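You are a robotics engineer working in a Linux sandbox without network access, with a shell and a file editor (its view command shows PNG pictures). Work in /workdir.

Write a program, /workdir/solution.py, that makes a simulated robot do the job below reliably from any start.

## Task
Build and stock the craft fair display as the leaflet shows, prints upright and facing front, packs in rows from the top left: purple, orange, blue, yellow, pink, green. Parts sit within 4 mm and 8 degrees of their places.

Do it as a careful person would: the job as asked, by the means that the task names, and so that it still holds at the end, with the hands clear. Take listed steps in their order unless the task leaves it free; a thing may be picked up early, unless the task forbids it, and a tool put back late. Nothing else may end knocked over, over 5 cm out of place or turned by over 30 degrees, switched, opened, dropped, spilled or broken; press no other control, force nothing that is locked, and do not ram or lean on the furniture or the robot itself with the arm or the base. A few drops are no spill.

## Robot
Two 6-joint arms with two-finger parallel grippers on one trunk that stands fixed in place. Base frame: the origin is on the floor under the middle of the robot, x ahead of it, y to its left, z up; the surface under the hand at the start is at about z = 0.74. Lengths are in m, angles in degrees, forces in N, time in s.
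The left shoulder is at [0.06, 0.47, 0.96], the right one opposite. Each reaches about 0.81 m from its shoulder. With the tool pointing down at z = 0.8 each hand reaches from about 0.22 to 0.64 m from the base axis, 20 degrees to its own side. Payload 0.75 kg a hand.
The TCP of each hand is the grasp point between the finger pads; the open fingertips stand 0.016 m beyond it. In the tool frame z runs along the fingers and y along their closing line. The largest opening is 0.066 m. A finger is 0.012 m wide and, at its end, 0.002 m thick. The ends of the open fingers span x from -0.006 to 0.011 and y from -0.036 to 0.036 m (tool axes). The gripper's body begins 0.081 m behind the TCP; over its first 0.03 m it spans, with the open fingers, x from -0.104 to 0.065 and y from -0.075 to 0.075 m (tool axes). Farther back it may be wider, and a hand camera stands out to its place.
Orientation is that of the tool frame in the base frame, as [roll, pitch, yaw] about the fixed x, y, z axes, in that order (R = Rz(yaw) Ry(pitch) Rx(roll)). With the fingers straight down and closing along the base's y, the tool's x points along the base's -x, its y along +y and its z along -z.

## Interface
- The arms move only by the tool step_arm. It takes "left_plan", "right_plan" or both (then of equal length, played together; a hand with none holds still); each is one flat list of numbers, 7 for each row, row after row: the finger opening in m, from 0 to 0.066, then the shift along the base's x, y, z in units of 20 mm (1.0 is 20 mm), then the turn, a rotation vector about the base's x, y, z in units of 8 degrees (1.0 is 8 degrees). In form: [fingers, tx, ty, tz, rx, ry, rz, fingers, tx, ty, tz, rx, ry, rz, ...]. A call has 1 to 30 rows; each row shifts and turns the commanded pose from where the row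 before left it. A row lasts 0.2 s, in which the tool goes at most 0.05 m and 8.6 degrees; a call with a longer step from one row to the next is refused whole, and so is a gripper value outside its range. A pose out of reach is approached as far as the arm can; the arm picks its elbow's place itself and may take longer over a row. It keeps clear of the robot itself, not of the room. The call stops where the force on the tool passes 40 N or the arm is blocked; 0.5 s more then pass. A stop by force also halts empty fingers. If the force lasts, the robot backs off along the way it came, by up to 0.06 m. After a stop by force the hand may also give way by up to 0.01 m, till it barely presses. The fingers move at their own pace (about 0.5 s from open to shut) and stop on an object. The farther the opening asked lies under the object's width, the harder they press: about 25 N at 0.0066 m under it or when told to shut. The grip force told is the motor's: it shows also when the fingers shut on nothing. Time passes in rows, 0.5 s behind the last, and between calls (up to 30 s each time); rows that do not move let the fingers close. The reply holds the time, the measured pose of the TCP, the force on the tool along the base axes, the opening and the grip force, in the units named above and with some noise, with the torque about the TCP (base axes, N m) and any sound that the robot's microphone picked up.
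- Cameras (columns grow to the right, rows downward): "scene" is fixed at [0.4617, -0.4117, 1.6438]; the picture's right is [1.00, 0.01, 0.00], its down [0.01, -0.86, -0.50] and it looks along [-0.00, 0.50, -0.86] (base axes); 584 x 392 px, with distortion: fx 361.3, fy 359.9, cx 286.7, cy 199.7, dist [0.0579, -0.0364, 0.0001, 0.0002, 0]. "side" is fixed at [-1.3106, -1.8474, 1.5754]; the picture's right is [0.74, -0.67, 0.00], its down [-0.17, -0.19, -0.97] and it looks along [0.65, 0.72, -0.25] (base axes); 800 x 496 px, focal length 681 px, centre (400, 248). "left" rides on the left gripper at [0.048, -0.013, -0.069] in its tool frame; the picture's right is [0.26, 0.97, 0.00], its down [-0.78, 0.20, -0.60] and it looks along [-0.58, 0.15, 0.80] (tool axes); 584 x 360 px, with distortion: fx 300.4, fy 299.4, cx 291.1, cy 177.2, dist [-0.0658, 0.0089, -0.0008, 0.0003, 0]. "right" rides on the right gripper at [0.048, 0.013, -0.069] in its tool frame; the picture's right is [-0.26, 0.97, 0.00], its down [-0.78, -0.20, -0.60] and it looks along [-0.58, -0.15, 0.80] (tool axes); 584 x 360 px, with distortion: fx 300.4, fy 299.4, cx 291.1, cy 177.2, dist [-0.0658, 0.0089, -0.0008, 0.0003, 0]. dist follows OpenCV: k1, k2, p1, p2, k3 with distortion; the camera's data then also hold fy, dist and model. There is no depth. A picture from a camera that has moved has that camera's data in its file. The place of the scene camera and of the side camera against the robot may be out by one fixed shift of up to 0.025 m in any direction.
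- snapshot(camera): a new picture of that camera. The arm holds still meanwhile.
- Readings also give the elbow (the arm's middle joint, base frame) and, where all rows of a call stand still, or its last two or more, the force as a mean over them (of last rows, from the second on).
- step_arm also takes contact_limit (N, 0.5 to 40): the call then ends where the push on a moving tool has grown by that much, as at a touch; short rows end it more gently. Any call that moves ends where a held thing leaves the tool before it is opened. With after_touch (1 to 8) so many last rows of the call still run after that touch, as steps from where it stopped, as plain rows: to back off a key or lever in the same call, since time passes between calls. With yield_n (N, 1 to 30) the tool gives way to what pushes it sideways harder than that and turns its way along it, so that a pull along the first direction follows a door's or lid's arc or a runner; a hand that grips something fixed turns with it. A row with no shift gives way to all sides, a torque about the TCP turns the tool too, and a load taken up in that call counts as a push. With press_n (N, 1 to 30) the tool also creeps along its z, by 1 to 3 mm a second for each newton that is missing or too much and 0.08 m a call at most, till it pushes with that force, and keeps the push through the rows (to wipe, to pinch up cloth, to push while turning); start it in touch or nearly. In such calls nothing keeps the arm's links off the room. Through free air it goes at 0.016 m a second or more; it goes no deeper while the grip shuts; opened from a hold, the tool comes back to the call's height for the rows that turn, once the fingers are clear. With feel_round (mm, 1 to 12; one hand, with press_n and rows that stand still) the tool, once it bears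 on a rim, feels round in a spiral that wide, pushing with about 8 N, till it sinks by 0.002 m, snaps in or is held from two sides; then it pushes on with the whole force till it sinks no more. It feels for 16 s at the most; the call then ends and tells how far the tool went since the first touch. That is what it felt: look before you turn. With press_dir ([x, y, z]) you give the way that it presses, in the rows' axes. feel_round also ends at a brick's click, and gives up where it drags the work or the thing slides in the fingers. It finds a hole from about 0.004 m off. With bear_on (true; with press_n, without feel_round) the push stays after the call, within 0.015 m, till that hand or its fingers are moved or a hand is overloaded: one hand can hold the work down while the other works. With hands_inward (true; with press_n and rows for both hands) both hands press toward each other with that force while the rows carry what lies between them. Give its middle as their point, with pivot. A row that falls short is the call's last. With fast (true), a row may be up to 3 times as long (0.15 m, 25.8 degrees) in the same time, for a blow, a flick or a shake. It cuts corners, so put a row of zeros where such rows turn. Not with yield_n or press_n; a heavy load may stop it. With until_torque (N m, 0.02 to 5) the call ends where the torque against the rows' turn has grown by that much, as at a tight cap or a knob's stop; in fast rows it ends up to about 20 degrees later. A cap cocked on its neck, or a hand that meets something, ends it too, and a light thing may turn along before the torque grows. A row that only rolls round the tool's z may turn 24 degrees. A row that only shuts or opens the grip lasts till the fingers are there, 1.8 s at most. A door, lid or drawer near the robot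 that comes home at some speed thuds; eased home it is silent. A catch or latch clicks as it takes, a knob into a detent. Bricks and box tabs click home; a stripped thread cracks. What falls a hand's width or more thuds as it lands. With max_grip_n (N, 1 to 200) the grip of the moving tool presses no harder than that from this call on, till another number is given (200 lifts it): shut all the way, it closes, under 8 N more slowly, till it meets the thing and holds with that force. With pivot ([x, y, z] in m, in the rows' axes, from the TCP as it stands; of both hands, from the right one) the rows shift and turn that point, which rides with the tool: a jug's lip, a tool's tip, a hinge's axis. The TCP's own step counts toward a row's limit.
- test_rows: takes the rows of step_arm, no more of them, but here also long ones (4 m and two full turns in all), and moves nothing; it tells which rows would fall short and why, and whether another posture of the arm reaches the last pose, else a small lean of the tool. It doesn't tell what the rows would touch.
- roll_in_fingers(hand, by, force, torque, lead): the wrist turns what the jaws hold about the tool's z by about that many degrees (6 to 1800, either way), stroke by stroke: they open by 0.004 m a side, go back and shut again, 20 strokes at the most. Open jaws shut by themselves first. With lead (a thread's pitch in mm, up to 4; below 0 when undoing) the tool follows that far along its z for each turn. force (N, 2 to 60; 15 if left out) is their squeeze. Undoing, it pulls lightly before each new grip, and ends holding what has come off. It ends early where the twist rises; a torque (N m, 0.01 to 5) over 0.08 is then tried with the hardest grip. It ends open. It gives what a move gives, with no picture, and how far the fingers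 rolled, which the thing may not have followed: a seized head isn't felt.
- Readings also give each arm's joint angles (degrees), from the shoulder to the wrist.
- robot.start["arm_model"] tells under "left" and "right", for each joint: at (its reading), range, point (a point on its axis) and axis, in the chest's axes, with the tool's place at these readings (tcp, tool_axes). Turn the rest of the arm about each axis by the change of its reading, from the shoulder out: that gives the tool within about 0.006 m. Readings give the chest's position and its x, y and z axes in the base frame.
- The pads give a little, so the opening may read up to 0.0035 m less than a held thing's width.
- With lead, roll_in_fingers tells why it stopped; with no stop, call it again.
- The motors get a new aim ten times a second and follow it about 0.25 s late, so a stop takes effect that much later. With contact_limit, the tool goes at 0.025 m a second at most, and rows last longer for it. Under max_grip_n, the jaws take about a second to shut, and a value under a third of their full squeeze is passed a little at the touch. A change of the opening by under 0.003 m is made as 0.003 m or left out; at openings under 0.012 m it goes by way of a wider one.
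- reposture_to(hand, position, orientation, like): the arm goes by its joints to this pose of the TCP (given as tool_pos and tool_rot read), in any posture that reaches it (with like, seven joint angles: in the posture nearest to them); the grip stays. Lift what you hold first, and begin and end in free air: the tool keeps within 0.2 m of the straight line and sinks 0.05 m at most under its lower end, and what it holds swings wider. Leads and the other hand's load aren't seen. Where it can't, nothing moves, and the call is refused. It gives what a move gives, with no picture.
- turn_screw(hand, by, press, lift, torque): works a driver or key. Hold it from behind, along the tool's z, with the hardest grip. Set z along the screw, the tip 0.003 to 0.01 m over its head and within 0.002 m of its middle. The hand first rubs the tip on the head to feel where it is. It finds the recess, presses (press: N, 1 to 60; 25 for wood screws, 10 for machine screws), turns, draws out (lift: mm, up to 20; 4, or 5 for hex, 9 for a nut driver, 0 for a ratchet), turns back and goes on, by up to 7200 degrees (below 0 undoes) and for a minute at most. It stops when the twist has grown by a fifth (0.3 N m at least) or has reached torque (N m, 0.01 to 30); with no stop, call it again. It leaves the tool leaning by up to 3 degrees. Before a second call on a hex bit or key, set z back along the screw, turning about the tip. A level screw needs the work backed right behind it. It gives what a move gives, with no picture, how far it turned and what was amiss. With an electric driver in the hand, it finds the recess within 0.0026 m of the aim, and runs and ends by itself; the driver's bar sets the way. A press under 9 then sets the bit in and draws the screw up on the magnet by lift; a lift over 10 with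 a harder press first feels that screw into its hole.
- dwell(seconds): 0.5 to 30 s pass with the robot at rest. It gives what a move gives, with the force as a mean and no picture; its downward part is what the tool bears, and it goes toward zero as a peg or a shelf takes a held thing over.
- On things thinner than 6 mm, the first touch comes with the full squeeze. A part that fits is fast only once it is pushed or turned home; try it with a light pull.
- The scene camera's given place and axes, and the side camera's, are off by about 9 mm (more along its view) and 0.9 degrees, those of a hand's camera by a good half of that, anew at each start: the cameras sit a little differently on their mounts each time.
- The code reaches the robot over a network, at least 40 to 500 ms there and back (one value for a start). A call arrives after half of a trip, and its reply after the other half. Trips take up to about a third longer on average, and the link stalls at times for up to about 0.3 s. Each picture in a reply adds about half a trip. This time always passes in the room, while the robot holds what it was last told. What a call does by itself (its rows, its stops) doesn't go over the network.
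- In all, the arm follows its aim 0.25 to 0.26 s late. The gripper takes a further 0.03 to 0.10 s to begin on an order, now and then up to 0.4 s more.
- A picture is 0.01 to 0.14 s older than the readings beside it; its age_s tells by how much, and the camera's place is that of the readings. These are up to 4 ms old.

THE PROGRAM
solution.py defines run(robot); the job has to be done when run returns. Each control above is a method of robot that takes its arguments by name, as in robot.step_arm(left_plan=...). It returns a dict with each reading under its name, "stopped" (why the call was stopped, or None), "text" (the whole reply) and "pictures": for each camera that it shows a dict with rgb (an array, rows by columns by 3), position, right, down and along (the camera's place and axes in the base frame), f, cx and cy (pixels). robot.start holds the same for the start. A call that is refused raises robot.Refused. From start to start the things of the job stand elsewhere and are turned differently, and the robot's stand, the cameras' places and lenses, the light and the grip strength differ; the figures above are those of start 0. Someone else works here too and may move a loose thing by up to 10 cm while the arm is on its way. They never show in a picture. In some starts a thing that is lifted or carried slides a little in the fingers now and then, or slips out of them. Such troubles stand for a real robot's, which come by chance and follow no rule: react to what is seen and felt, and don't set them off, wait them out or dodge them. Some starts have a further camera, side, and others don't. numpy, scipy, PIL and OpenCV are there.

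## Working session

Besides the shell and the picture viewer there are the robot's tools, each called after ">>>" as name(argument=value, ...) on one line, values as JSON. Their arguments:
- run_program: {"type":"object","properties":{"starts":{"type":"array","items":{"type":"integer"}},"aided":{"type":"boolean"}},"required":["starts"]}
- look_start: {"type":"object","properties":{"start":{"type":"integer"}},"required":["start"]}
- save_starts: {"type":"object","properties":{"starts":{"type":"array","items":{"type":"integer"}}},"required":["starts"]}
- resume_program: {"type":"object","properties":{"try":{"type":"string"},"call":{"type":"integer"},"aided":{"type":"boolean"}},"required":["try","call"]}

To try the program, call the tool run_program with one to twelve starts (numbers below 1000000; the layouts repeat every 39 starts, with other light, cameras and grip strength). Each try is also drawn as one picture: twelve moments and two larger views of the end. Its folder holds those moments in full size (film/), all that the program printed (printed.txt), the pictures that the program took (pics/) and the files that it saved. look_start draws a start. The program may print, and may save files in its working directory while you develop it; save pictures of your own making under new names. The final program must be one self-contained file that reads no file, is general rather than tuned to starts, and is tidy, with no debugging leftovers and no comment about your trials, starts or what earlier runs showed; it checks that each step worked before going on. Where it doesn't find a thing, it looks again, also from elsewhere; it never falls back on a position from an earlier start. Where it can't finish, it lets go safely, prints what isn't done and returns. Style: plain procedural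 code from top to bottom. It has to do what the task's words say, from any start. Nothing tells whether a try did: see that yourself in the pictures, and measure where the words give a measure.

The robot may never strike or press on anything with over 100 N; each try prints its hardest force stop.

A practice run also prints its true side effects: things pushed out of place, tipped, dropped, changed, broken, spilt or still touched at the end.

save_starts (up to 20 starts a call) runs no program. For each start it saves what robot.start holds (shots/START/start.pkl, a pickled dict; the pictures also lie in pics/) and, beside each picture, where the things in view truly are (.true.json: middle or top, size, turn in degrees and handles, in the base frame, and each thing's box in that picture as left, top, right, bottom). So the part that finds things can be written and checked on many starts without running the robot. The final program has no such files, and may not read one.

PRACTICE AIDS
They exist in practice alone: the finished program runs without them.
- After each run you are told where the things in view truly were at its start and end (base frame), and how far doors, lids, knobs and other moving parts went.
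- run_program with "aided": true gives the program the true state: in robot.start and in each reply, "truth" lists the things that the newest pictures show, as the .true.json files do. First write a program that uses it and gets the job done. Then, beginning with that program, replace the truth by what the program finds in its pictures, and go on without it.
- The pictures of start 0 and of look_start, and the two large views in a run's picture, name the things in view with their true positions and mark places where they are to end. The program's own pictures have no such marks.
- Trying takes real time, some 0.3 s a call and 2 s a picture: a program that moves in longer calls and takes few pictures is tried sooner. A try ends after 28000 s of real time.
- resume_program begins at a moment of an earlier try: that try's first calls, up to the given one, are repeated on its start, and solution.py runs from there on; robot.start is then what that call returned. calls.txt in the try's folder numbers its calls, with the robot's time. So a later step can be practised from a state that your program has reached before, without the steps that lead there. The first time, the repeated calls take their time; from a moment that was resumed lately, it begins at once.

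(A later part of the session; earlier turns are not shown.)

```bash
cd /workdir; python - <<'EOF'
import cv2, numpy as np
ims=[]
for n in ['428_right','438_right','453_right','487_right','497_right','543_right','553_right','565_right','573_left']:
    im=cv2.imread(f'runs/048_start209/pics/{n}.png')[::-1,::-1].copy()
    cv2.putText(im,n,(5,20),0,0.7,(0,255,255),2); ims.append(im)
cv2.imwrite('v/m.png',np.vstack([np.hstack(ims[i:i+3]) for i in (0,3,6)]))
EOF
sed -n 140,237p src/30_kit.py
```

```text
    shape.berth = make_shape(shape.bulk.solids + [np.vstack([circle(15, 66, 12), circle(15, 107, 12)])], [], MIXED)
    return shape


def grid(x, y, z):
    return corners(*(np.atleast_1d(v) for v in (x, y, z)))


def make_grips(bulk, pinches, sink=0):
    """pinches: for each way of taking the part, the closing axis, the width, the points and a surcharge.
    With sink, the points lie off its faces, and the fingertips go on by so much, down to what it lies on."""
    frames, widths, costs = [], [], []
    for axis, width, points, surcharge in pinches:
        reference = Z if abs(axis[2]) < 0.5 else X
        ways = turn(axis, np.arange(0, 360, 15.0)) @ reference
        for y in (axis, -axis):
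            R = np.stack([np.cross(y, ways), np.broadcast_to(y, ways.shape), ways], -1)
            frames.append((frame(points[:, None], R) @ frame(-PAD)).reshape(-1, 4, 4))
            widths += [width] * len(frames[-1])
            costs += [surcharge] * len(frames[-1])
    frames, widths = np.concatenate(frames), np.array(widths)
    aloof = distance_to(bulk, put(frames, FINGERTIP)) * bool(sink)
    room, costs = np.where(aloof < 4.5, 8.0, 0), np.array(costs) + 4 * (aloof > 3.5)
    for side, back in itertools.product((-1, 1), (0, 20)):
        close_in(room, make_cloud(palm_skin(side)), drawn_back(frames, back), [(bulk, np.eye(4))])
    for width, back in itertools.product(np.unique(widths), (0, 12, 24)):
        spare = np.where(widths == width, 2.0, -1)
        close_in(spare, hand_shape(1, opening_for(width)).cloud, drawn_back(frames, back), [(bulk, np.eye(4))])
        room[(widths == width) & (spare < 2 - 1.5 * bool(sink))] = 0
    keep = room >= 8
    return Bag(T=frames[keep], width=widths[keep], cost=costs[keep], lean=np.eye(4), sink=sink)


def make_kind(shape, pinches, seat, gates, rests, turns=(0,), lookalikes=np.eye(4)[None], by_rim=(), leans=(), clarity=1):
    """seat: the points that go into its slot; gates: the heights over its place at which it may catch on a rim;
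    rests: the ways in which it can lie on the table, in groups, the likelier first; turns: its equal ways round;
    lookalikes: the turns about its middle that leave its outline nearly the same; by_rim: pinches for when it lies flat;
    leans: angles about its length from which the closing fingers roll it straight;
    clarity: how much of its outline shows, beside that of a thing that isn't see-through."""
    def about_middle(T):
        return frame(shape.centre) @ T @ frame(-shape.centre)

    bulk = getattr(shape, 'bulk', shape)
    grips = make_grips(bulk, pinches)
    shifts = [Bag(**dict(vars(grips), cost=grips.cost + abs(a / 10) ** 3, lean=about_middle(spin(1, a)))) for a in leans]
    if by_rim:
        out = np.outer([-1, 1], shape.half == shape.half.min()) * (shape.half.min() + length(FINGERTIP - PAD) + 2)
        shifts.append(make_grips(bulk, [(axis, width, (points[:, None] + out).reshape(-1, 3), surcharge)
                                        for axis, width, points, surcharge in by_rim], 2 * shape.half.min() + 3))
    return Bag(shape=shape, bulk=bulk, cloud=make_cloud(skin(bulk.solids, 6)), seat=np.array(seat, float), gates=gates,
               depth=gates[0], rests=rests, turns=turns, lookalikes=about_middle(lookalikes), grips=grips,
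               makeshifts=shifts, clarity=clarity, berth=getattr(shape, 'berth', bulk))


def opening_for(width):
    return int(min(width + 12, WIDE_OPEN))


def part_kinds():
    def band(x, y, low, high):
        return print_edges(x, np.array([(-y, low), (-y, high), (y, high), (y, low)]), 0)

    side = side_shape()
    panel = print_edges(-2, circle(7.7, 0, 16) + np.sign(circle(1, 0, 16)) * [15.4, 5, 0] + 30.15 * Y, 3)
    discs = [e for y in (-19.1, -6.35, 6.35, 19.1) for e in print_edges(-2, circle(4.8, 0, 12) + [y, 9.5, 0], 0.7)]
    faces = grid(np.arange(-62, 70, 12.0), 0, np.r_[19, 30:160:12.0])
    faces = faces[(distance_to(side, faces[:, None] + turn(Y, np.arange(8) * 45.0) @ X * 6.5) < 1e-3).all(1)]
    square_grips = [(axis, 34, grid(0, 0, (14, 26, 38, 50)) + aside * np.cross(axis, Z) - abs(aside) * Z, abs(aside) / 4)
                    for axis in (X, Y) for aside in (-6, 0, 6)]
    round_grips = [(axis, 21, grid(0, 0, 93), 2) for axis in turn(Z, np.arange(0, 180, 15.0)) @ X]
    slots = [e for y in (-40, 40) for e in slot_edges((-2.8, 2.8), around(y, 31), SHELF_HEIGHT, 1.5)]
    span, unslotted, notches = np.r_[-100, -75:76:12.5, 100], (-100, -75, 0, 75, 100), [(0, -85, 0), (0, 85, 0)]
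    flat, upright, quarters = [spin(1, 90), spin(1, -90)], [np.eye(4)], [0, 90, 180, 270]
    card_ways = np.vstack([spin(0, quarters), spin(2, 180) @ spin(0, quarters)])
    return {
        'side': make_kind(side, [(Y, 6, faces, 0)], [(-45, 0, 0), (45, 0, 0)], [11], [[spin(0, 90), spin(0, -90)]],
                          by_rim=[(Z, 47, grid(-10, 0, 23.5), 0), (Z, 57, grid(-28, 0, 28.5), 2), (X, 32, grid(54.8, 0, 79), 3),
                                  (Z, 22, grid(-65, 0, 22), 5), (X, 28, grid(57, 0, 112), 5), (X, 26, grid(58, 0, 131), 7)]),
        'shelf': make_kind(notched_bar(10, SHELF_HEIGHT, NOTCH_DEPTH, LIGHT, slots),
                           [(X, 20, grid(0, span, (11, 15)), 0), (X, 20, grid(0, span[::2], (4, 19)), 3),
                            (Z, 22, grid((-3, 3), unslotted, 11), 1), (Z, 22, grid((-7, 7), unslotted, 11), 3)],
                           notches, [10, NOTCH_DEPTH], [[spin(1, a) for a in (0, 90, 180)]], (0, 180),
                           lookalikes=spin(1, quarters), leans=(-28, -16, 16, 28)),
        'sign': make_kind(notched_bar(2, 64, 12, DARK, band(-2, -84, 34.2, 52.5)), [(X, 4, grid(0, span, (10, 40, 54)), 0)],
                          notches, [36, 12], [flat], lookalikes=card_ways[::2],
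                          by_rim=[(Z, 64, grid(0, (-60, -30, 0, 30, 60), 32), 0)]),
        'pack': make_kind(block((-2, 2), (-29.8, 29.8), (0, 62), MIXED, band(-2, 29, 47.7, 60.8) + panel + discs),
                          [(X, 4, grid(0, (-21, -10, 0, 10, 21), (9, 30, 42, 53)), 0),
                           (Y, 60, grid(0, 0, (22, 30, 38, 46, 54)), 1)], [(0, -30, 0), (0, 30, 0)], [PACK_DEPTH], [flat],
                          lookalikes=card_ways, by_rim=[(Y, 60, grid(0, 0, (16, 31, 46)), 0), (Z, 62, grid(0, (-15, 0, 15), 31), 2)]),
        'tag': make_kind(block((-1.5, 1.5), (-22.5, 22.5), (0, 60), LIGHT, band(-1.5, 21.7, 53.6, 59)),
                         [(X, 3, grid(0, (-13, 0, 13), (9, 30, 40, 51)), 0),
                          (Y, 45, grid(0, 0, (30, 40, 50)), 3)], [(0, -22, 0), (0, 22, 0)], [12], [flat],
                         lookalikes=card_ways[::2], by_rim=[(Y, 45, grid(0, 0, (16, 30, 44)), 0), (Z, 60, grid(0, 0, 30), 2)]),
        'spray': make_kind(spray_shape(), square_grips + round_grips,
                           corners((-14, 14), (-14, 14), (0,)), [10.5], [upright, [spin(1, -90), spin(0, 90), spin(0, -90)]],
                           lookalikes=spin(2, quarters), clarity=0.8),
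    }
```

View /workdir/v/m.png

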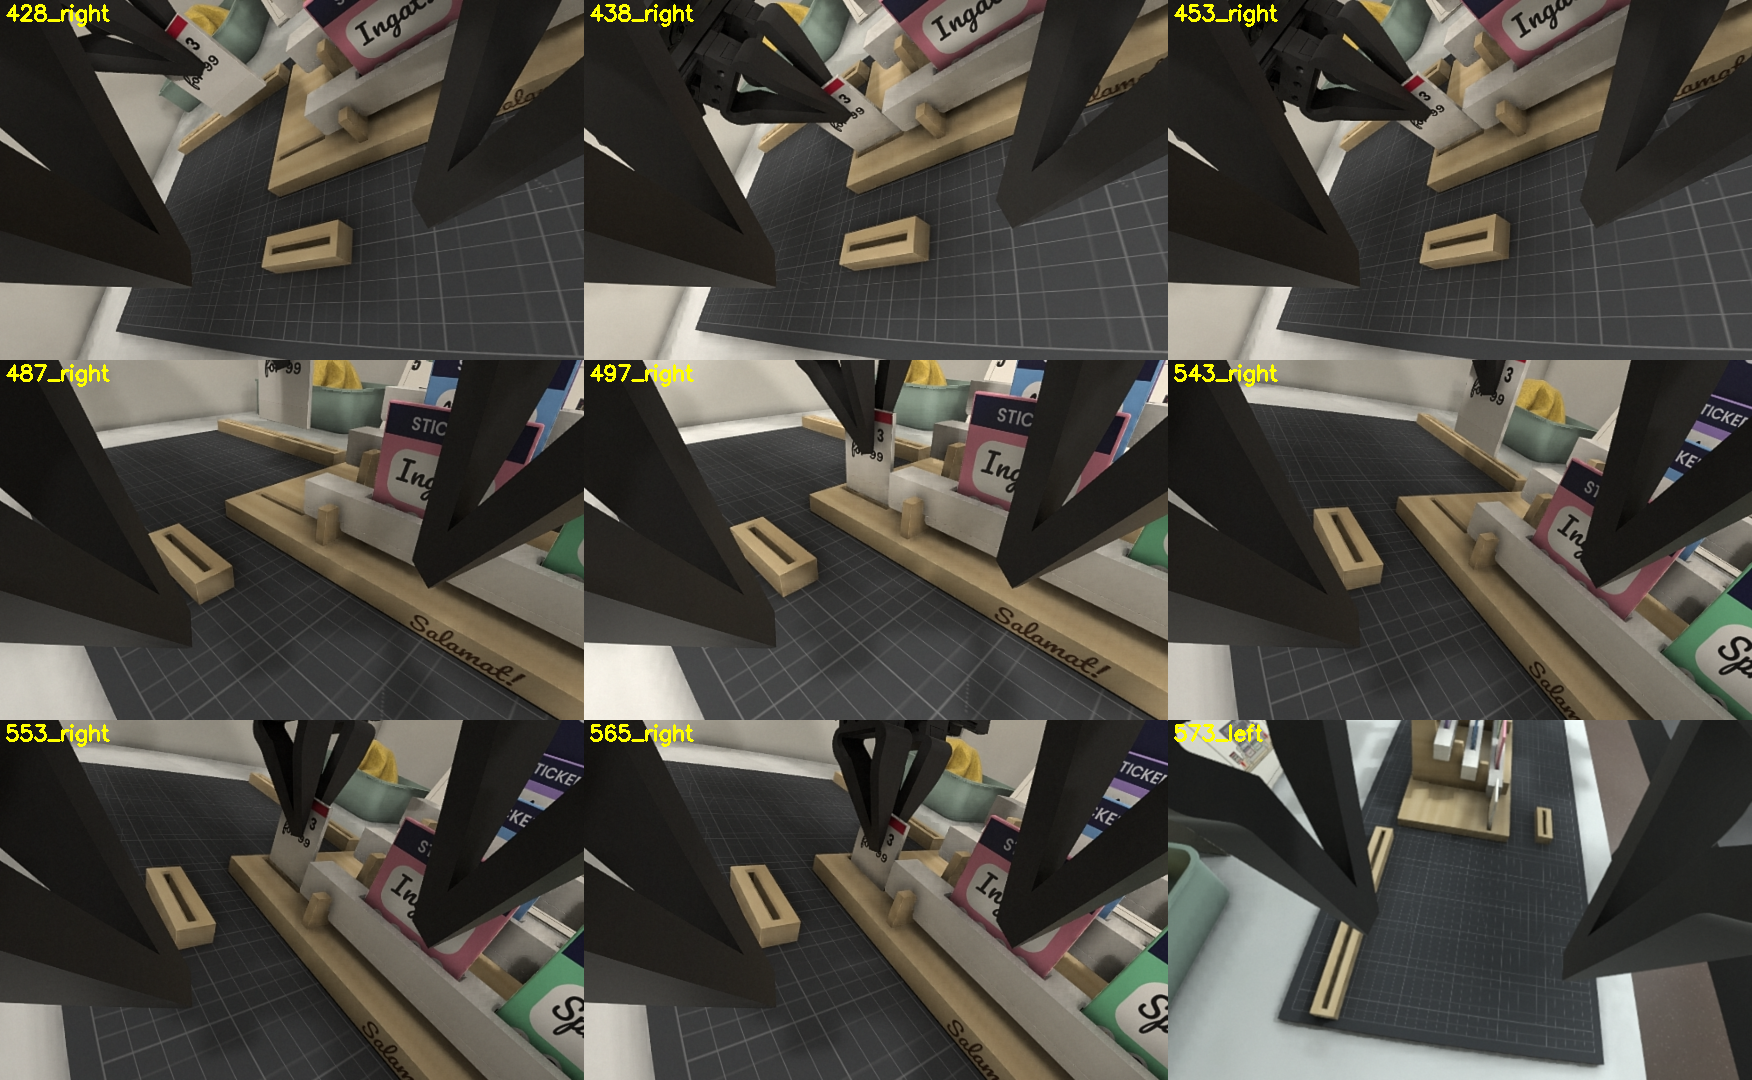

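```bash
cd /workdir; sed -n 1,215p src/60_look.py
```

```text
# ---------------------------------------------------------------- looking

DOUBT = {'stored': [0.6, 0.6, 0.3, 1.5, 1.5, 0.8], 'placed': [1, 1, 0.8, 2, 2, 1], 'loose': [3, 3, 1.5, 2, 2, 2.5],
         'held': [4, 0.8, 4, 1.5, 4, 1.5]}


class Setback(Exception):
    """A step did not come off; the job looks afresh and tries again."""


def on_table(world):
    return [p for p in world.parts if p.state in ('stored', 'loose', 'placed')]


def finger_items(chain, width):
    return [item(finger_shape(k), chain + [node(frame(Y * k * width / 2))], 'finger') for k in (-1, 1)]


def table_items(world, chain=()):
    return ([item(shape, [*chain, world.base] if name == 'base' else chain, name) for name, shape in world.fixtures.items()]
            + [item(p.kind.shape, [*chain, *p.chain], p.name, p.state == 'loose' and p.sort not in ('sign', 'spray'))
               for p in on_table(world)])


def arm_items(world, looking=None):
    items = []
    for arm in world.arms:
        items += finger_items([arm.node], arm.width)
        items += [item(shape, [node(F)], 'arm') for shape, F in zip(link_shapes(), arm_frames(arm, arm.q))]
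        if arm is not looking:
            items.append(item(palm_shape(arm.side), [arm.node], 'arm'))
        if arm.part:
            items.append(item(arm.part.kind.shape, arm.part.chain, arm.part.name))
    return items


def frozen(view, items):
    """The view with its camera, and these items, held as they are now."""
    return Bag(rgb=view.rgb, lens=view.lens, chain=[node(chain_frame(view.chain))],
               arms=[item(it.shape, [node(chain_frame(it.chain))], 'arm') for it in items])


def known_names(world):
    return set(world.fixtures) | {p.name for p in world.parts if p.state in ('stored', 'placed')}


def doubt(n, sigma, level=False):
    """Give a node a fresh prior about where it is now; with level, sigma is along the board's axes."""
    axes = carry_over(frame(R=n.T[:3, :3])) if level else np.eye(6)
    n.T0, n.cov = n.T, axes @ np.diag(np.square(sigma)) @ axes.T


def doubt_part(part):
    """Give a part a fresh prior; a loose one that lies nearly level is likely to lie quite level."""
    doubt(part.node, DOUBT[part.state], level=part.state != 'held')
    T = part.node.T
    up = T[:3, np.abs(T[2, :3]).argmax()]
    tilt = np.cross(up * np.sign(up[2]), Z)
    if part.state == 'loose' and length(tilt) < 0.2:
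        part.node.T0 = T @ from_six(np.r_[0, 0, 0, np.degrees(tilt @ T[:3, :3])])


def share_found(m, names, faint=False):
    """The share of the named things' visible edge that the pictures bear out, and how much of it is visible."""
    rows = np.isin(m.name, list(names)) & (~m.faint | faint) if m else np.zeros(0, bool)
    return (m.found[rows].mean() if rows.any() else 0), rows.sum()


def evidence(m, part):
    """How much more of the part's edge is borne out than would be by chance."""
    return (m.found - np.where(m.faint, 0.35, 0.5) * part.kind.clarity)[m.name == part.name].sum() if m else -np.inf


def sees(m, part, least=0.6):
    share, amount = share_found(m, [part.name])
    whole_share, whole_amount = share_found(m, [part.name], True)
    least *= part.kind.clarity
    return (share > least and amount >= 12) or (whole_share > least and whole_amount >= 40 + 3 * amount)


def refutes(m, part):
    share, amount = share_found(m, [part.name])
    return share < (0.45 if part.state == 'loose' else 0.35) * part.kind.clarity and amount >= 25


def hand_view(world, arm):
    picture = world.robot.snapshot(camera=arm.name)['pictures'][arm.name]
    camera = read_camera(picture)
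    arm.stated_mounts.append(to_six(inv(arm.reading) @ camera))
    take_pose(arm, camera @ inv(from_six(np.median(arm.stated_mounts, 0))))
    arm.plan = [arm.q]
    return make_view(picture, [arm.node, arm.mount])


def seek(views, part, tools, known, reaches, plain=0.86):
    """Search for the part near where it is thought to be, and farther off for as long as it isn't plainly there.
    With a far reach, it may also have swivelled or slid in the fingers, or have been pushed along its length."""
    free, best, first = [*tools, part.node], None, part.node.T
    searches = [(reach, None) for reach in reaches]
    if max(reaches) > 1 and part.state == 'held':
        searches += [(1, spin(1, a * k) @ first) for a in (20, 40, 60, 80) for k in (-1, 1)]
        searches += [(1, frame(turn(Y, a) @ Z * 22) @ first) for a in (0, -40, 40, -80, 80)]
    if max(reaches) > 1 and part.state == 'loose' and part.sort == 'shelf':
        searches += [(1.5, frame(first[:3, 1] * d * k) @ first) for d in (20, 40, 60, 80, 100) for k in (-1, 1)]
    for reach, guess in searches:
        if guess is not None:
            part.node.T = part.node.T0 = guess
        m = fit(views, free, known | {part.name}, int(40 + 160 * reach) if reach else 0, 3, tools, reach)
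        if best is None or evidence(m, part) > evidence(best[0], part) + 3 * reach + 12 * (guess is not None):
            best = m, [(n.T, n.T0) for n in free]
        for n, poses in zip(free, best[1]):
            n.T, n.T0 = poses
        enough = 1 if reach < 1 else 0.8 if part.state == 'loose' else 0.75 if reach < 2 and guess is None else 0.65
        if sees(best[0], part, min(plain, enough) / part.kind.clarity):
            break
    return best[0]


def tell_way(views, part, tools, known):
    """Try the ways round in which the part looks nearly the same, and keep the one that this look
    and the earlier ones bear out best. A print may be out of sight, so it takes more to turn a printed part."""
    last, free, now = part.chain[-1], [*tools, part.node], part.ways.argmax()
    first, tried, worths, seen = [(n.T, n.T0) for n in [last, *free]], [], np.zeros(len(part.ways)), False
    for k, way in enumerate(inv(part.kind.lookalikes[now]) @ part.kind.lookalikes):
        for n, poses in zip([last, *free], first):
            n.T, n.T0 = poses
        last.T, last.T0 = last.T @ way, last.T0 @ way
        m = fit(views, free, known | {part.name}, 0)
        seen |= sees(m, part, 0.55)
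        worths[k] = evidence(m, part) + 3 * (k == now and part.sort in PRINTED)
        tried.append([(n.T, n.T0) for n in [last, *free]])
    if seen:
        part.ways = 0.7 * part.ways + np.maximum(worths - worths.max(), -40)
    for n, poses in zip([last, *free], tried[part.ways.argmax()]):
        n.T, n.T0 = poses


def look(world, arms, parts=(), tries=30, touching=()):
    """Take a picture with each arm, and fit these arms and the parts to it, the first part most thoroughly.
    Gives the measurement, or None if the pictures don't show what is known to be there."""
    views = [hand_view(world, arm) for arm in arms]
    for view, arm in zip(views, arms):
        view.items = table_items(world) + arm_items(world, arm)
    everything = [*parts, *(p for p in on_table(world) if all(p is not q for q in parts))]
    before = [p.node.T for p in everything]
    for p in everything:
        doubt_part(p)
    carriers = [arm for arm in world.arms if any(arm is a for a in arms) or any(arm.part is p for p in parts)]
    for arm in carriers:
        doubt_tool(arm)
        if any(arm is a for a in touching):
            arm.node.cov = arm.node.cov + np.diag(np.square(spread(0.8, 0.3)))
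    tools, known = [arm.node for arm in carriers], known_names(world) - {p.name for p in parts}
    fit(views, tools, known, tries, 2)
    for p in parts[1:]:
        seek(views, p, tools, known, [0.8])
    for p in parts[:1]:
        seek(views, p, tools, known, [0.25, 1, 0.4, 2.5])
        if len(p.ways) > 1:
            tell_way(views, p, tools, known)
    m = fit(views, tools + [p.node for p in everything], known | {p.name for p in everything}, 0)
    share, amount = share_found(m, known)
    sound = m is not None and (share > 0.55 or amount < 40)
    for k, (p, T) in enumerate(zip(everything, before)):
        if k >= len(parts) or not sound or not sees(m, p, 0.55):
            p.node.T = T
    for arm in carriers:
        if not sound:
            arm.node.T = arm.node.T0
        elif all(arm is not a for a in touching):
            learn_errors(arm)
    if sound:
        m.views = [frozen(view, arm_items(world, arm)) for view, arm in zip(views, arms)]
    return m if sound else None


def calibrate_cameras(world):
    """Find how each hand's camera sits, from the outline of its fingers against the bright room."""
    views = {arm.name: [] for arm in world.arms}
    for k, (bend, opening) in enumerate([(45, 66), (45, 36), (25, 66), (60, 50), (30, 30), (70, 66)]):
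        for arm in world.arms:
            set_opening(arm, opening)
            follow(arm, [arm.q, np.r_[PARKED[:4], bend, 25 * (k // 2)]])
        play(world)
        sure = k > 0
        for arm in world.arms:
            view = hand_view(world, arm)
            view.chain, view.items = [arm.mount], finger_items([], arm.width)
            views[arm.name].append(view)
            if k > 0:
                arm.mount.T = arm.mount.T0
                m = fit(views[arm.name], [arm.mount], tries=200, rounds=4)
                sure &= m is not None and m.found.mean() > 0.5 and np.sqrt(np.diag(m.cov)[:3]).max() < 0.7
        if sure:
            return


# ---------------------------------------------------------------- finding the board and the loose parts

MAT_HEIGHT = 748
CELL, FIELD, STRAY = 3.0, ((-260, 280), (-570, 570)), 200


def cells(x, y, step):
    return np.stack(np.meshgrid(np.arange(*x, step), np.arange(*y, step), 0.0, indexing='ij'), -1)[:, :, 0]


def survey_view(view):
    """Note for each second pixel which known item it shows and how far off that is,
    and for each pixel whether known things account for an edge there."""
    h, w = view.rgb.shape[:2]
    pixels = np.stack(np.meshgrid(np.arange(0, w, 2), np.arange(0, h, 2)), -1)
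    depth, which = cast(view, pixel_rays(view, pixels))
    view.depth = cv2.erode(np.minimum(depth, 1e4).astype(np.float32).reshape(pixels.shape[:2]), np.ones((3, 3)))
```

```bash
cd /workdir; sed -n 120,242p src/40_fit.py; sed -n 28,56p src/90_run.py; grep -h "BASE MOVED" runs/0[34]*/log.txt | head -20; grep -c "does not go in" runs/0[34]*/log.txt | grep -v ":0"
```

```text
    profile = sum(strips) / 5
    rise = profile[:, 3:] - profile[:, :-3]
    size = np.sqrt((rise ** 2).mean(2))
    slant = np.sqrt(((strips[3] + strips[4] - strips[0] - strips[1]) ** 2).mean(2))[:, 1:-2] / 4
    before, middle, after = size[:, :-2], size[:, 1:-1], size[:, 2:]
    contrast = middle / (4 + 0.035 * profile[:, 2:-3].mean(2))
    weight = np.clip(contrast - 0.6, 0, None) ** 2
    weight = weight / (weight + 2) / (1 + (slant[:, 1:-1] / (0.45 * middle + 1)) ** 4)
    weight *= (middle >= before) & (middle > after) & in_picture(view, line[:, 2:-3], 2)
    weight *= np.where(rise[:, 1:-1].sum(2) * s.polarity[:, None] < 0, 0.03, 1)
    weight *= 0.4 + 0.6 * middle / (cv2.dilate(middle, np.ones((1, 13))) + 1e-6)
    weight *= np.abs(offsets[2:-3] + 0.25) <= np.reshape(reach, (-1, 1))
    fine = 0.25 * (before - after) / np.minimum(before - 2 * middle + after, -1e-6)
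    best = np.argsort(-weight, 1)[:, :count]
    where = offsets[2:-3] + 0.25 + np.clip(fine, -0.25, 0.25)
    return np.take_along_axis(where, best, 1), np.take_along_axis(weight, best, 1)


def in_the_dark(view, s):
    """The samples of pale items that lie where the picture is dark, and so can only be on the mat's printed lines."""
    dark = np.zeros(len(s.p), bool)
    for rows in [s.item == k for k in np.unique(s.item) if view.items[k].pale]:
        beside = colours_at(view, s.pixel[rows] + np.reshape([-3.5, -1.5, 1.5, 3.5], (4, 1, 1)) * s.normal[rows]).max(2)
        dark[rows] = np.percentile(beside.reshape(2, 2, -1).min(1).max(0), 70) < 0.42 * np.percentile(view.rgb[::8, ::8].max(2), 97)
    return dark


def edge_pull(view, s):
    """How far each sample moves along its normal, in pixels, for each mm along the camera's axes."""
    nudge = 0.05 * np.eye(3)[:, None]
    return ((project(view, s.p + nudge) - project(view, s.p - nudge)) * s.normal).sum(2).T * 10


def edge_jacobian(view, s, free):
    """How far each sample moves along its normal, in pixels, for each motion of each free node."""
    pull = edge_pull(view, s)
    to_camera = inv(chain_frame(view.chain))
    J = np.zeros((len(s.p), 6 * len(free)))
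    chains = [(view.chain, np.ones(len(s.p), bool), -1)]
    chains += [(view.items[k].chain, s.item == k, 1) for k in np.unique(s.item)]
    for chain, rows, sign in chains:
        T = to_camera
        for n in chain:
            T = T @ n.T
            for j in [j for j, f in enumerate(free) if f is n]:
                J[rows, 6 * j:6 * j + 3] += sign * pull[rows] @ T[:3, :3]
                lever = np.cross(s.p[rows] - T[:3, 3], pull[rows])
                J[rows, 6 * j + 3:6 * j + 6] += sign * np.radians(lever @ T[:3, :3])
    return J


def moves_with(view, it, free):
    return any(any(n is f for n in it.chain) != any(n is f for n in view.chain) for f in free)


def measure(views, free, names, cov, step, most):
    """Look for the edges of the named items (all, without names) as far as cov lets them stray."""
    parts = []
    for v, view in enumerate(views):
        chosen = [k for k, it in enumerate(view.items)
                  if len(it.shape.p) and (names is None or it.name in names) and moves_with(view, it, free)]
        s = edge_samples(view, chosen, step) if chosen else None
        if s is None or not len(s.p):
            continue
        J = edge_jacobian(view, s, free)
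        stray = np.sqrt(((J @ cov) * J).sum(1))
        play = SHAPE_ERROR * view.lens[0] / s.p[:, 2]
        where, weight = edge_candidates(view, s, np.clip(3 * stray + 2.5 + 2 * play, 3, 70), most)
        parts.append((J, where, weight, stray, play, np.array([view.items[k].name for k in s.item]), s.faint,
                      in_the_dark(view, s), np.full(len(J), v), s.pixel))
    if not parts:
        return None
    fields = ('J', 'where', 'weight', 'stray', 'play', 'name', 'faint', 'dark', 'view', 'pixel')
    return Bag(**{f: np.concatenate(column) for f, column in zip(fields, zip(*parts))})


def settle(m, starts, mean, info, widths):
    """Pull each start toward the edge candidates, ever more narrowly. Gives the results and their scores."""
    d, J = starts.copy(), m.J
    outer = (J[:, :, None] * J[:, None, :]).reshape(len(J), -1) if len(d) > 1 else None
    for width in widths:
        width = np.hypot(np.reshape(width, (-1, 1)), m.play).astype(np.float32)
        miss = (m.where[None] - (d @ J.T)[:, :, None]).astype(np.float32)
        like = m.weight * np.exp(-0.5 * (miss / width[..., None]) ** 2)
        total = like.sum(2) + 0.12
        trust = np.where(m.faint, 0.5, 1) / np.maximum(EDGE_NOISE, 2 * width) ** 2
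        w, pull = like.sum(2) / total * trust, (like * miss).sum(2) / total * trust
        A = info + ((w @ outer).reshape(len(d), *info.shape) if len(d) > 1 else ((J.T * w) @ J)[None])
        d = d + np.linalg.solve(A, (pull @ J + (mean - d) @ info)[..., None])[..., 0]
    score = np.log(total / 0.12).sum(1) - 1.5 * (((d - mean) @ info) * (d - mean)).sum(1)
    return d, score, A, like.sum(2)


def fit(views, free, names=None, tries=40, rounds=3, settled=(), reach=1):
    """Move the free nodes until the items' edges lie on the edges in the pictures. With tries, reach times
    their priors is searched first, but for the settled nodes. Gives the last measurement, or None."""
    size = 6 * len(free)
    prior = np.zeros((size, size))
    for j, n in enumerate(free):
        prior[6 * j:6 * j + 6, 6 * j:6 * j + 6] = n.cov
    info, rng, m = np.linalg.inv(prior), np.random.default_rng(0), None
    searched = reach * np.repeat([all(n is not other for other in settled) for n in free], 6)
    for k in range(rounds):
        mean = np.concatenate([to_six(inv(n.T) @ n.T0) for n in free])
        wide = k == 0 and tries > 0
        m = measure(views, free, names, prior * np.outer(searched, searched) * wide, 7 if wide else 4, 5 if wide else 2)
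        if m is None:
            return None
        if wide:
            starts = rng.standard_normal((tries, size)) @ np.linalg.cholesky(prior).T * searched
            starts[0] = 0
            top = np.clip(np.sqrt((m.stray ** 2).sum() / (1 + (m.stray > 0).sum())) * 0.35, 1.5, 8)
            d, score, A, like = settle(m, starts, mean, info, np.geomspace(np.resize([top, top, 0.5 * top + 0.4], tries), 0.8, 10))
        else:
            d, score, A, like = settle(m, np.zeros((1, size)), mean, info,
                                       [1.5, 1.2, 1, 0.8, 0.6] if k < rounds - 1 else [0.8, 0.6, 0.45, 0.45, 0.45])
        best = np.argmax(score)
        m.cov, m.found = np.linalg.inv(A[best]), (like[best] > 0.1) & ~m.dark
        for j, n in enumerate(free):
            n.T = n.T @ from_six(d[best, 6 * j:6 * j + 6])
            n.post = m.cov[6 * j:6 * j + 6, 6 * j:6 * j + 6]
    return m

    world.parts += [make_part(world, 'pack', f'pack {k + 1}', frame(p)) for k, p in enumerate(PACK_HOLDERS)]
    world.parts += [make_part(world, 'shelf', f'shelf {k + 1}') for k in range(3)]
    world.parts += [make_part(world, 'sign', 'sign', frame(SIGN_HOLDER)), make_part(world, 'spray', 'spray'),
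                    make_part(world, 'tag', 'tag', frame(TAG_HOLDER))]
    return world


def make_jobs():
    """The leaflet's steps, in its order."""
    def job(name, sort, goal, rests_on=(), colour=None):
        return Bag(name=name, sort=sort, goal=goal, rests_on=list(rests_on), colour=colour, state='placed', part=None,
                   askew=False, setbacks=0)

    sides = [job(f'{name} side', 'side', frame((0, y, 3))) for name, y in zip(('left', 'right'), SIDE_SLOTS)]
    shelves = [job(f'{name} shelf', 'shelf', frame((x, 0, z - NOTCH_DEPTH)), sides)
               for name, (x, z) in zip(('bottom', 'middle', 'top'), STEPS)]
    packs = []
    for k, colour in enumerate(PACK_HUES):
        shelf = shelves[2 - k // 2]
        slot = shelf.goal @ frame((0, 40 - 80 * (k % 2), SHELF_HEIGHT - PACK_DEPTH))
        packs.append(job(f'{colour} pack', 'pack', slot, [shelf], colour))
    return [*sides, *shelves, job('sign', 'sign', frame(SIGN_SLOT), sides), *packs,
            job('tester spray', 'spray', frame(POCKET, turn(Z, -90))), job('price tag', 'tag', frame(TAG_SLOT))]


def plan_held(world, arm, job, ends):
    """How the held part gets to its goal: straight from this hand, with its way round, or by a handover."""
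    part, grip = arm.part, held_grip(arm)
    costs = [station_costs(arm, part.kind, grip, job.goal @ spin(2, t), part.kind.depth + HOVER, standing(world))[0][0]
 884.9   BASE MOVED [ 0.6  0.1  0.   0.  -0.   0.2]
 722.4   BASE MOVED [-0.6  0.7  0.  -0.   0.   0.1]
 711.2   BASE MOVED [-0.3  0.4  0.   0.   0.   0.2]
 742.9   BASE MOVED [-0.4  0.4  0.  -0.   0.   0.3]
runs/044_start43/log.txt:4
runs/045_start171/log.txt:8
```

```bash
cd /workdir; grep -l "BASE MOVED" runs/0[34]*/log.txt; grep -n "DO_JOB\|SETBACK in put\|BASE MOVED\|STOPPED" runs/045_start171/log.txt | cut -c1-120 | tail -25; grep -n "DO_JOB\|SETBACK in put\|BASE MOVED\|STOPPED" runs/044_start43/log.txt | cut -c1-120 | tail -12; grep -l "does not go in" runs/*/printed.txt
```

```text
runs/044_start48/log.txt
runs/045_start178/log.txt
runs/045_start180/log.txt
runs/047_start201/log.txt
66: 113.9 DO_JOB right side real 329
112: 170.9 DO_JOB bottom shelf real 450
150: 219.1 DO_JOB middle shelf real 562
184: 257.8 DO_JOB top shelf real 640
267: 367.0 SETBACK in put_in the shelf 1 does not go in
271: 368.7 DO_JOB top shelf real 911
350: 460.1 SETBACK in put_in the shelf 1 does not go in
354: 461.8 DO_JOB top shelf real 1167
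430: 548.7 SETBACK in put_in the shelf 1 does not go in
434: 550.8 DO_JOB top shelf real 1397
469: 591.6 DO_JOB top shelf real 1473
563: 709.7 SETBACK in put_in the shelf 1 does not go in
567: 710.8 DO_JOB top shelf real 1755
661: 815.3 DO_JOB sign real 1992
697: 858.0 DO_JOB purple pack real 2060
738: 914.8 DO_JOB orange pack real 2148
769: 970.7 DO_JOB blue pack real 2249
808:1024.1 DO_JOB yellow pack real 2344
838:1063.3 DO_JOB pink pack real 2427
877:1118.2 DO_JOB green pack real 2536
910:1159.2 DO_JOB tester spray real 2635
922:1176.5   STOPPED stopped in row 6 (right hand): the held thing left the tool; the commanded pose is now the measured
925:1176.5 SETBACK in put_in the spray has slipped out
962:1229.0 DO_JOB tester spray real 2786
991:1297.3 DO_JOB price tag real 2907
486: 764.0 SETBACK in put_in the tag is held another way round
568: 900.9 SETBACK in put_in the tag does not go in
628: 986.4 SETBACK in put_in the tag does not go in
688:1070.3 SETBACK in put_in the tag does not go in
750:1154.8 SETBACK in put_in the tag does not go in
runs/010_start0/printed.txt
runs/013_start0/printed.txt
runs/013_start8/printed.txt
runs/015_start16/printed.txt
runs/017_start34/printed.txt
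runs/020_start47/printed.txt
runs/022_start47/printed.txt
runs/025_start41/printed.txt
runs/029_start112/printed.txt
runs/044_start43/printed.txt
runs/045_start171/printed.txt
runs/048_start209/printed.txt
```

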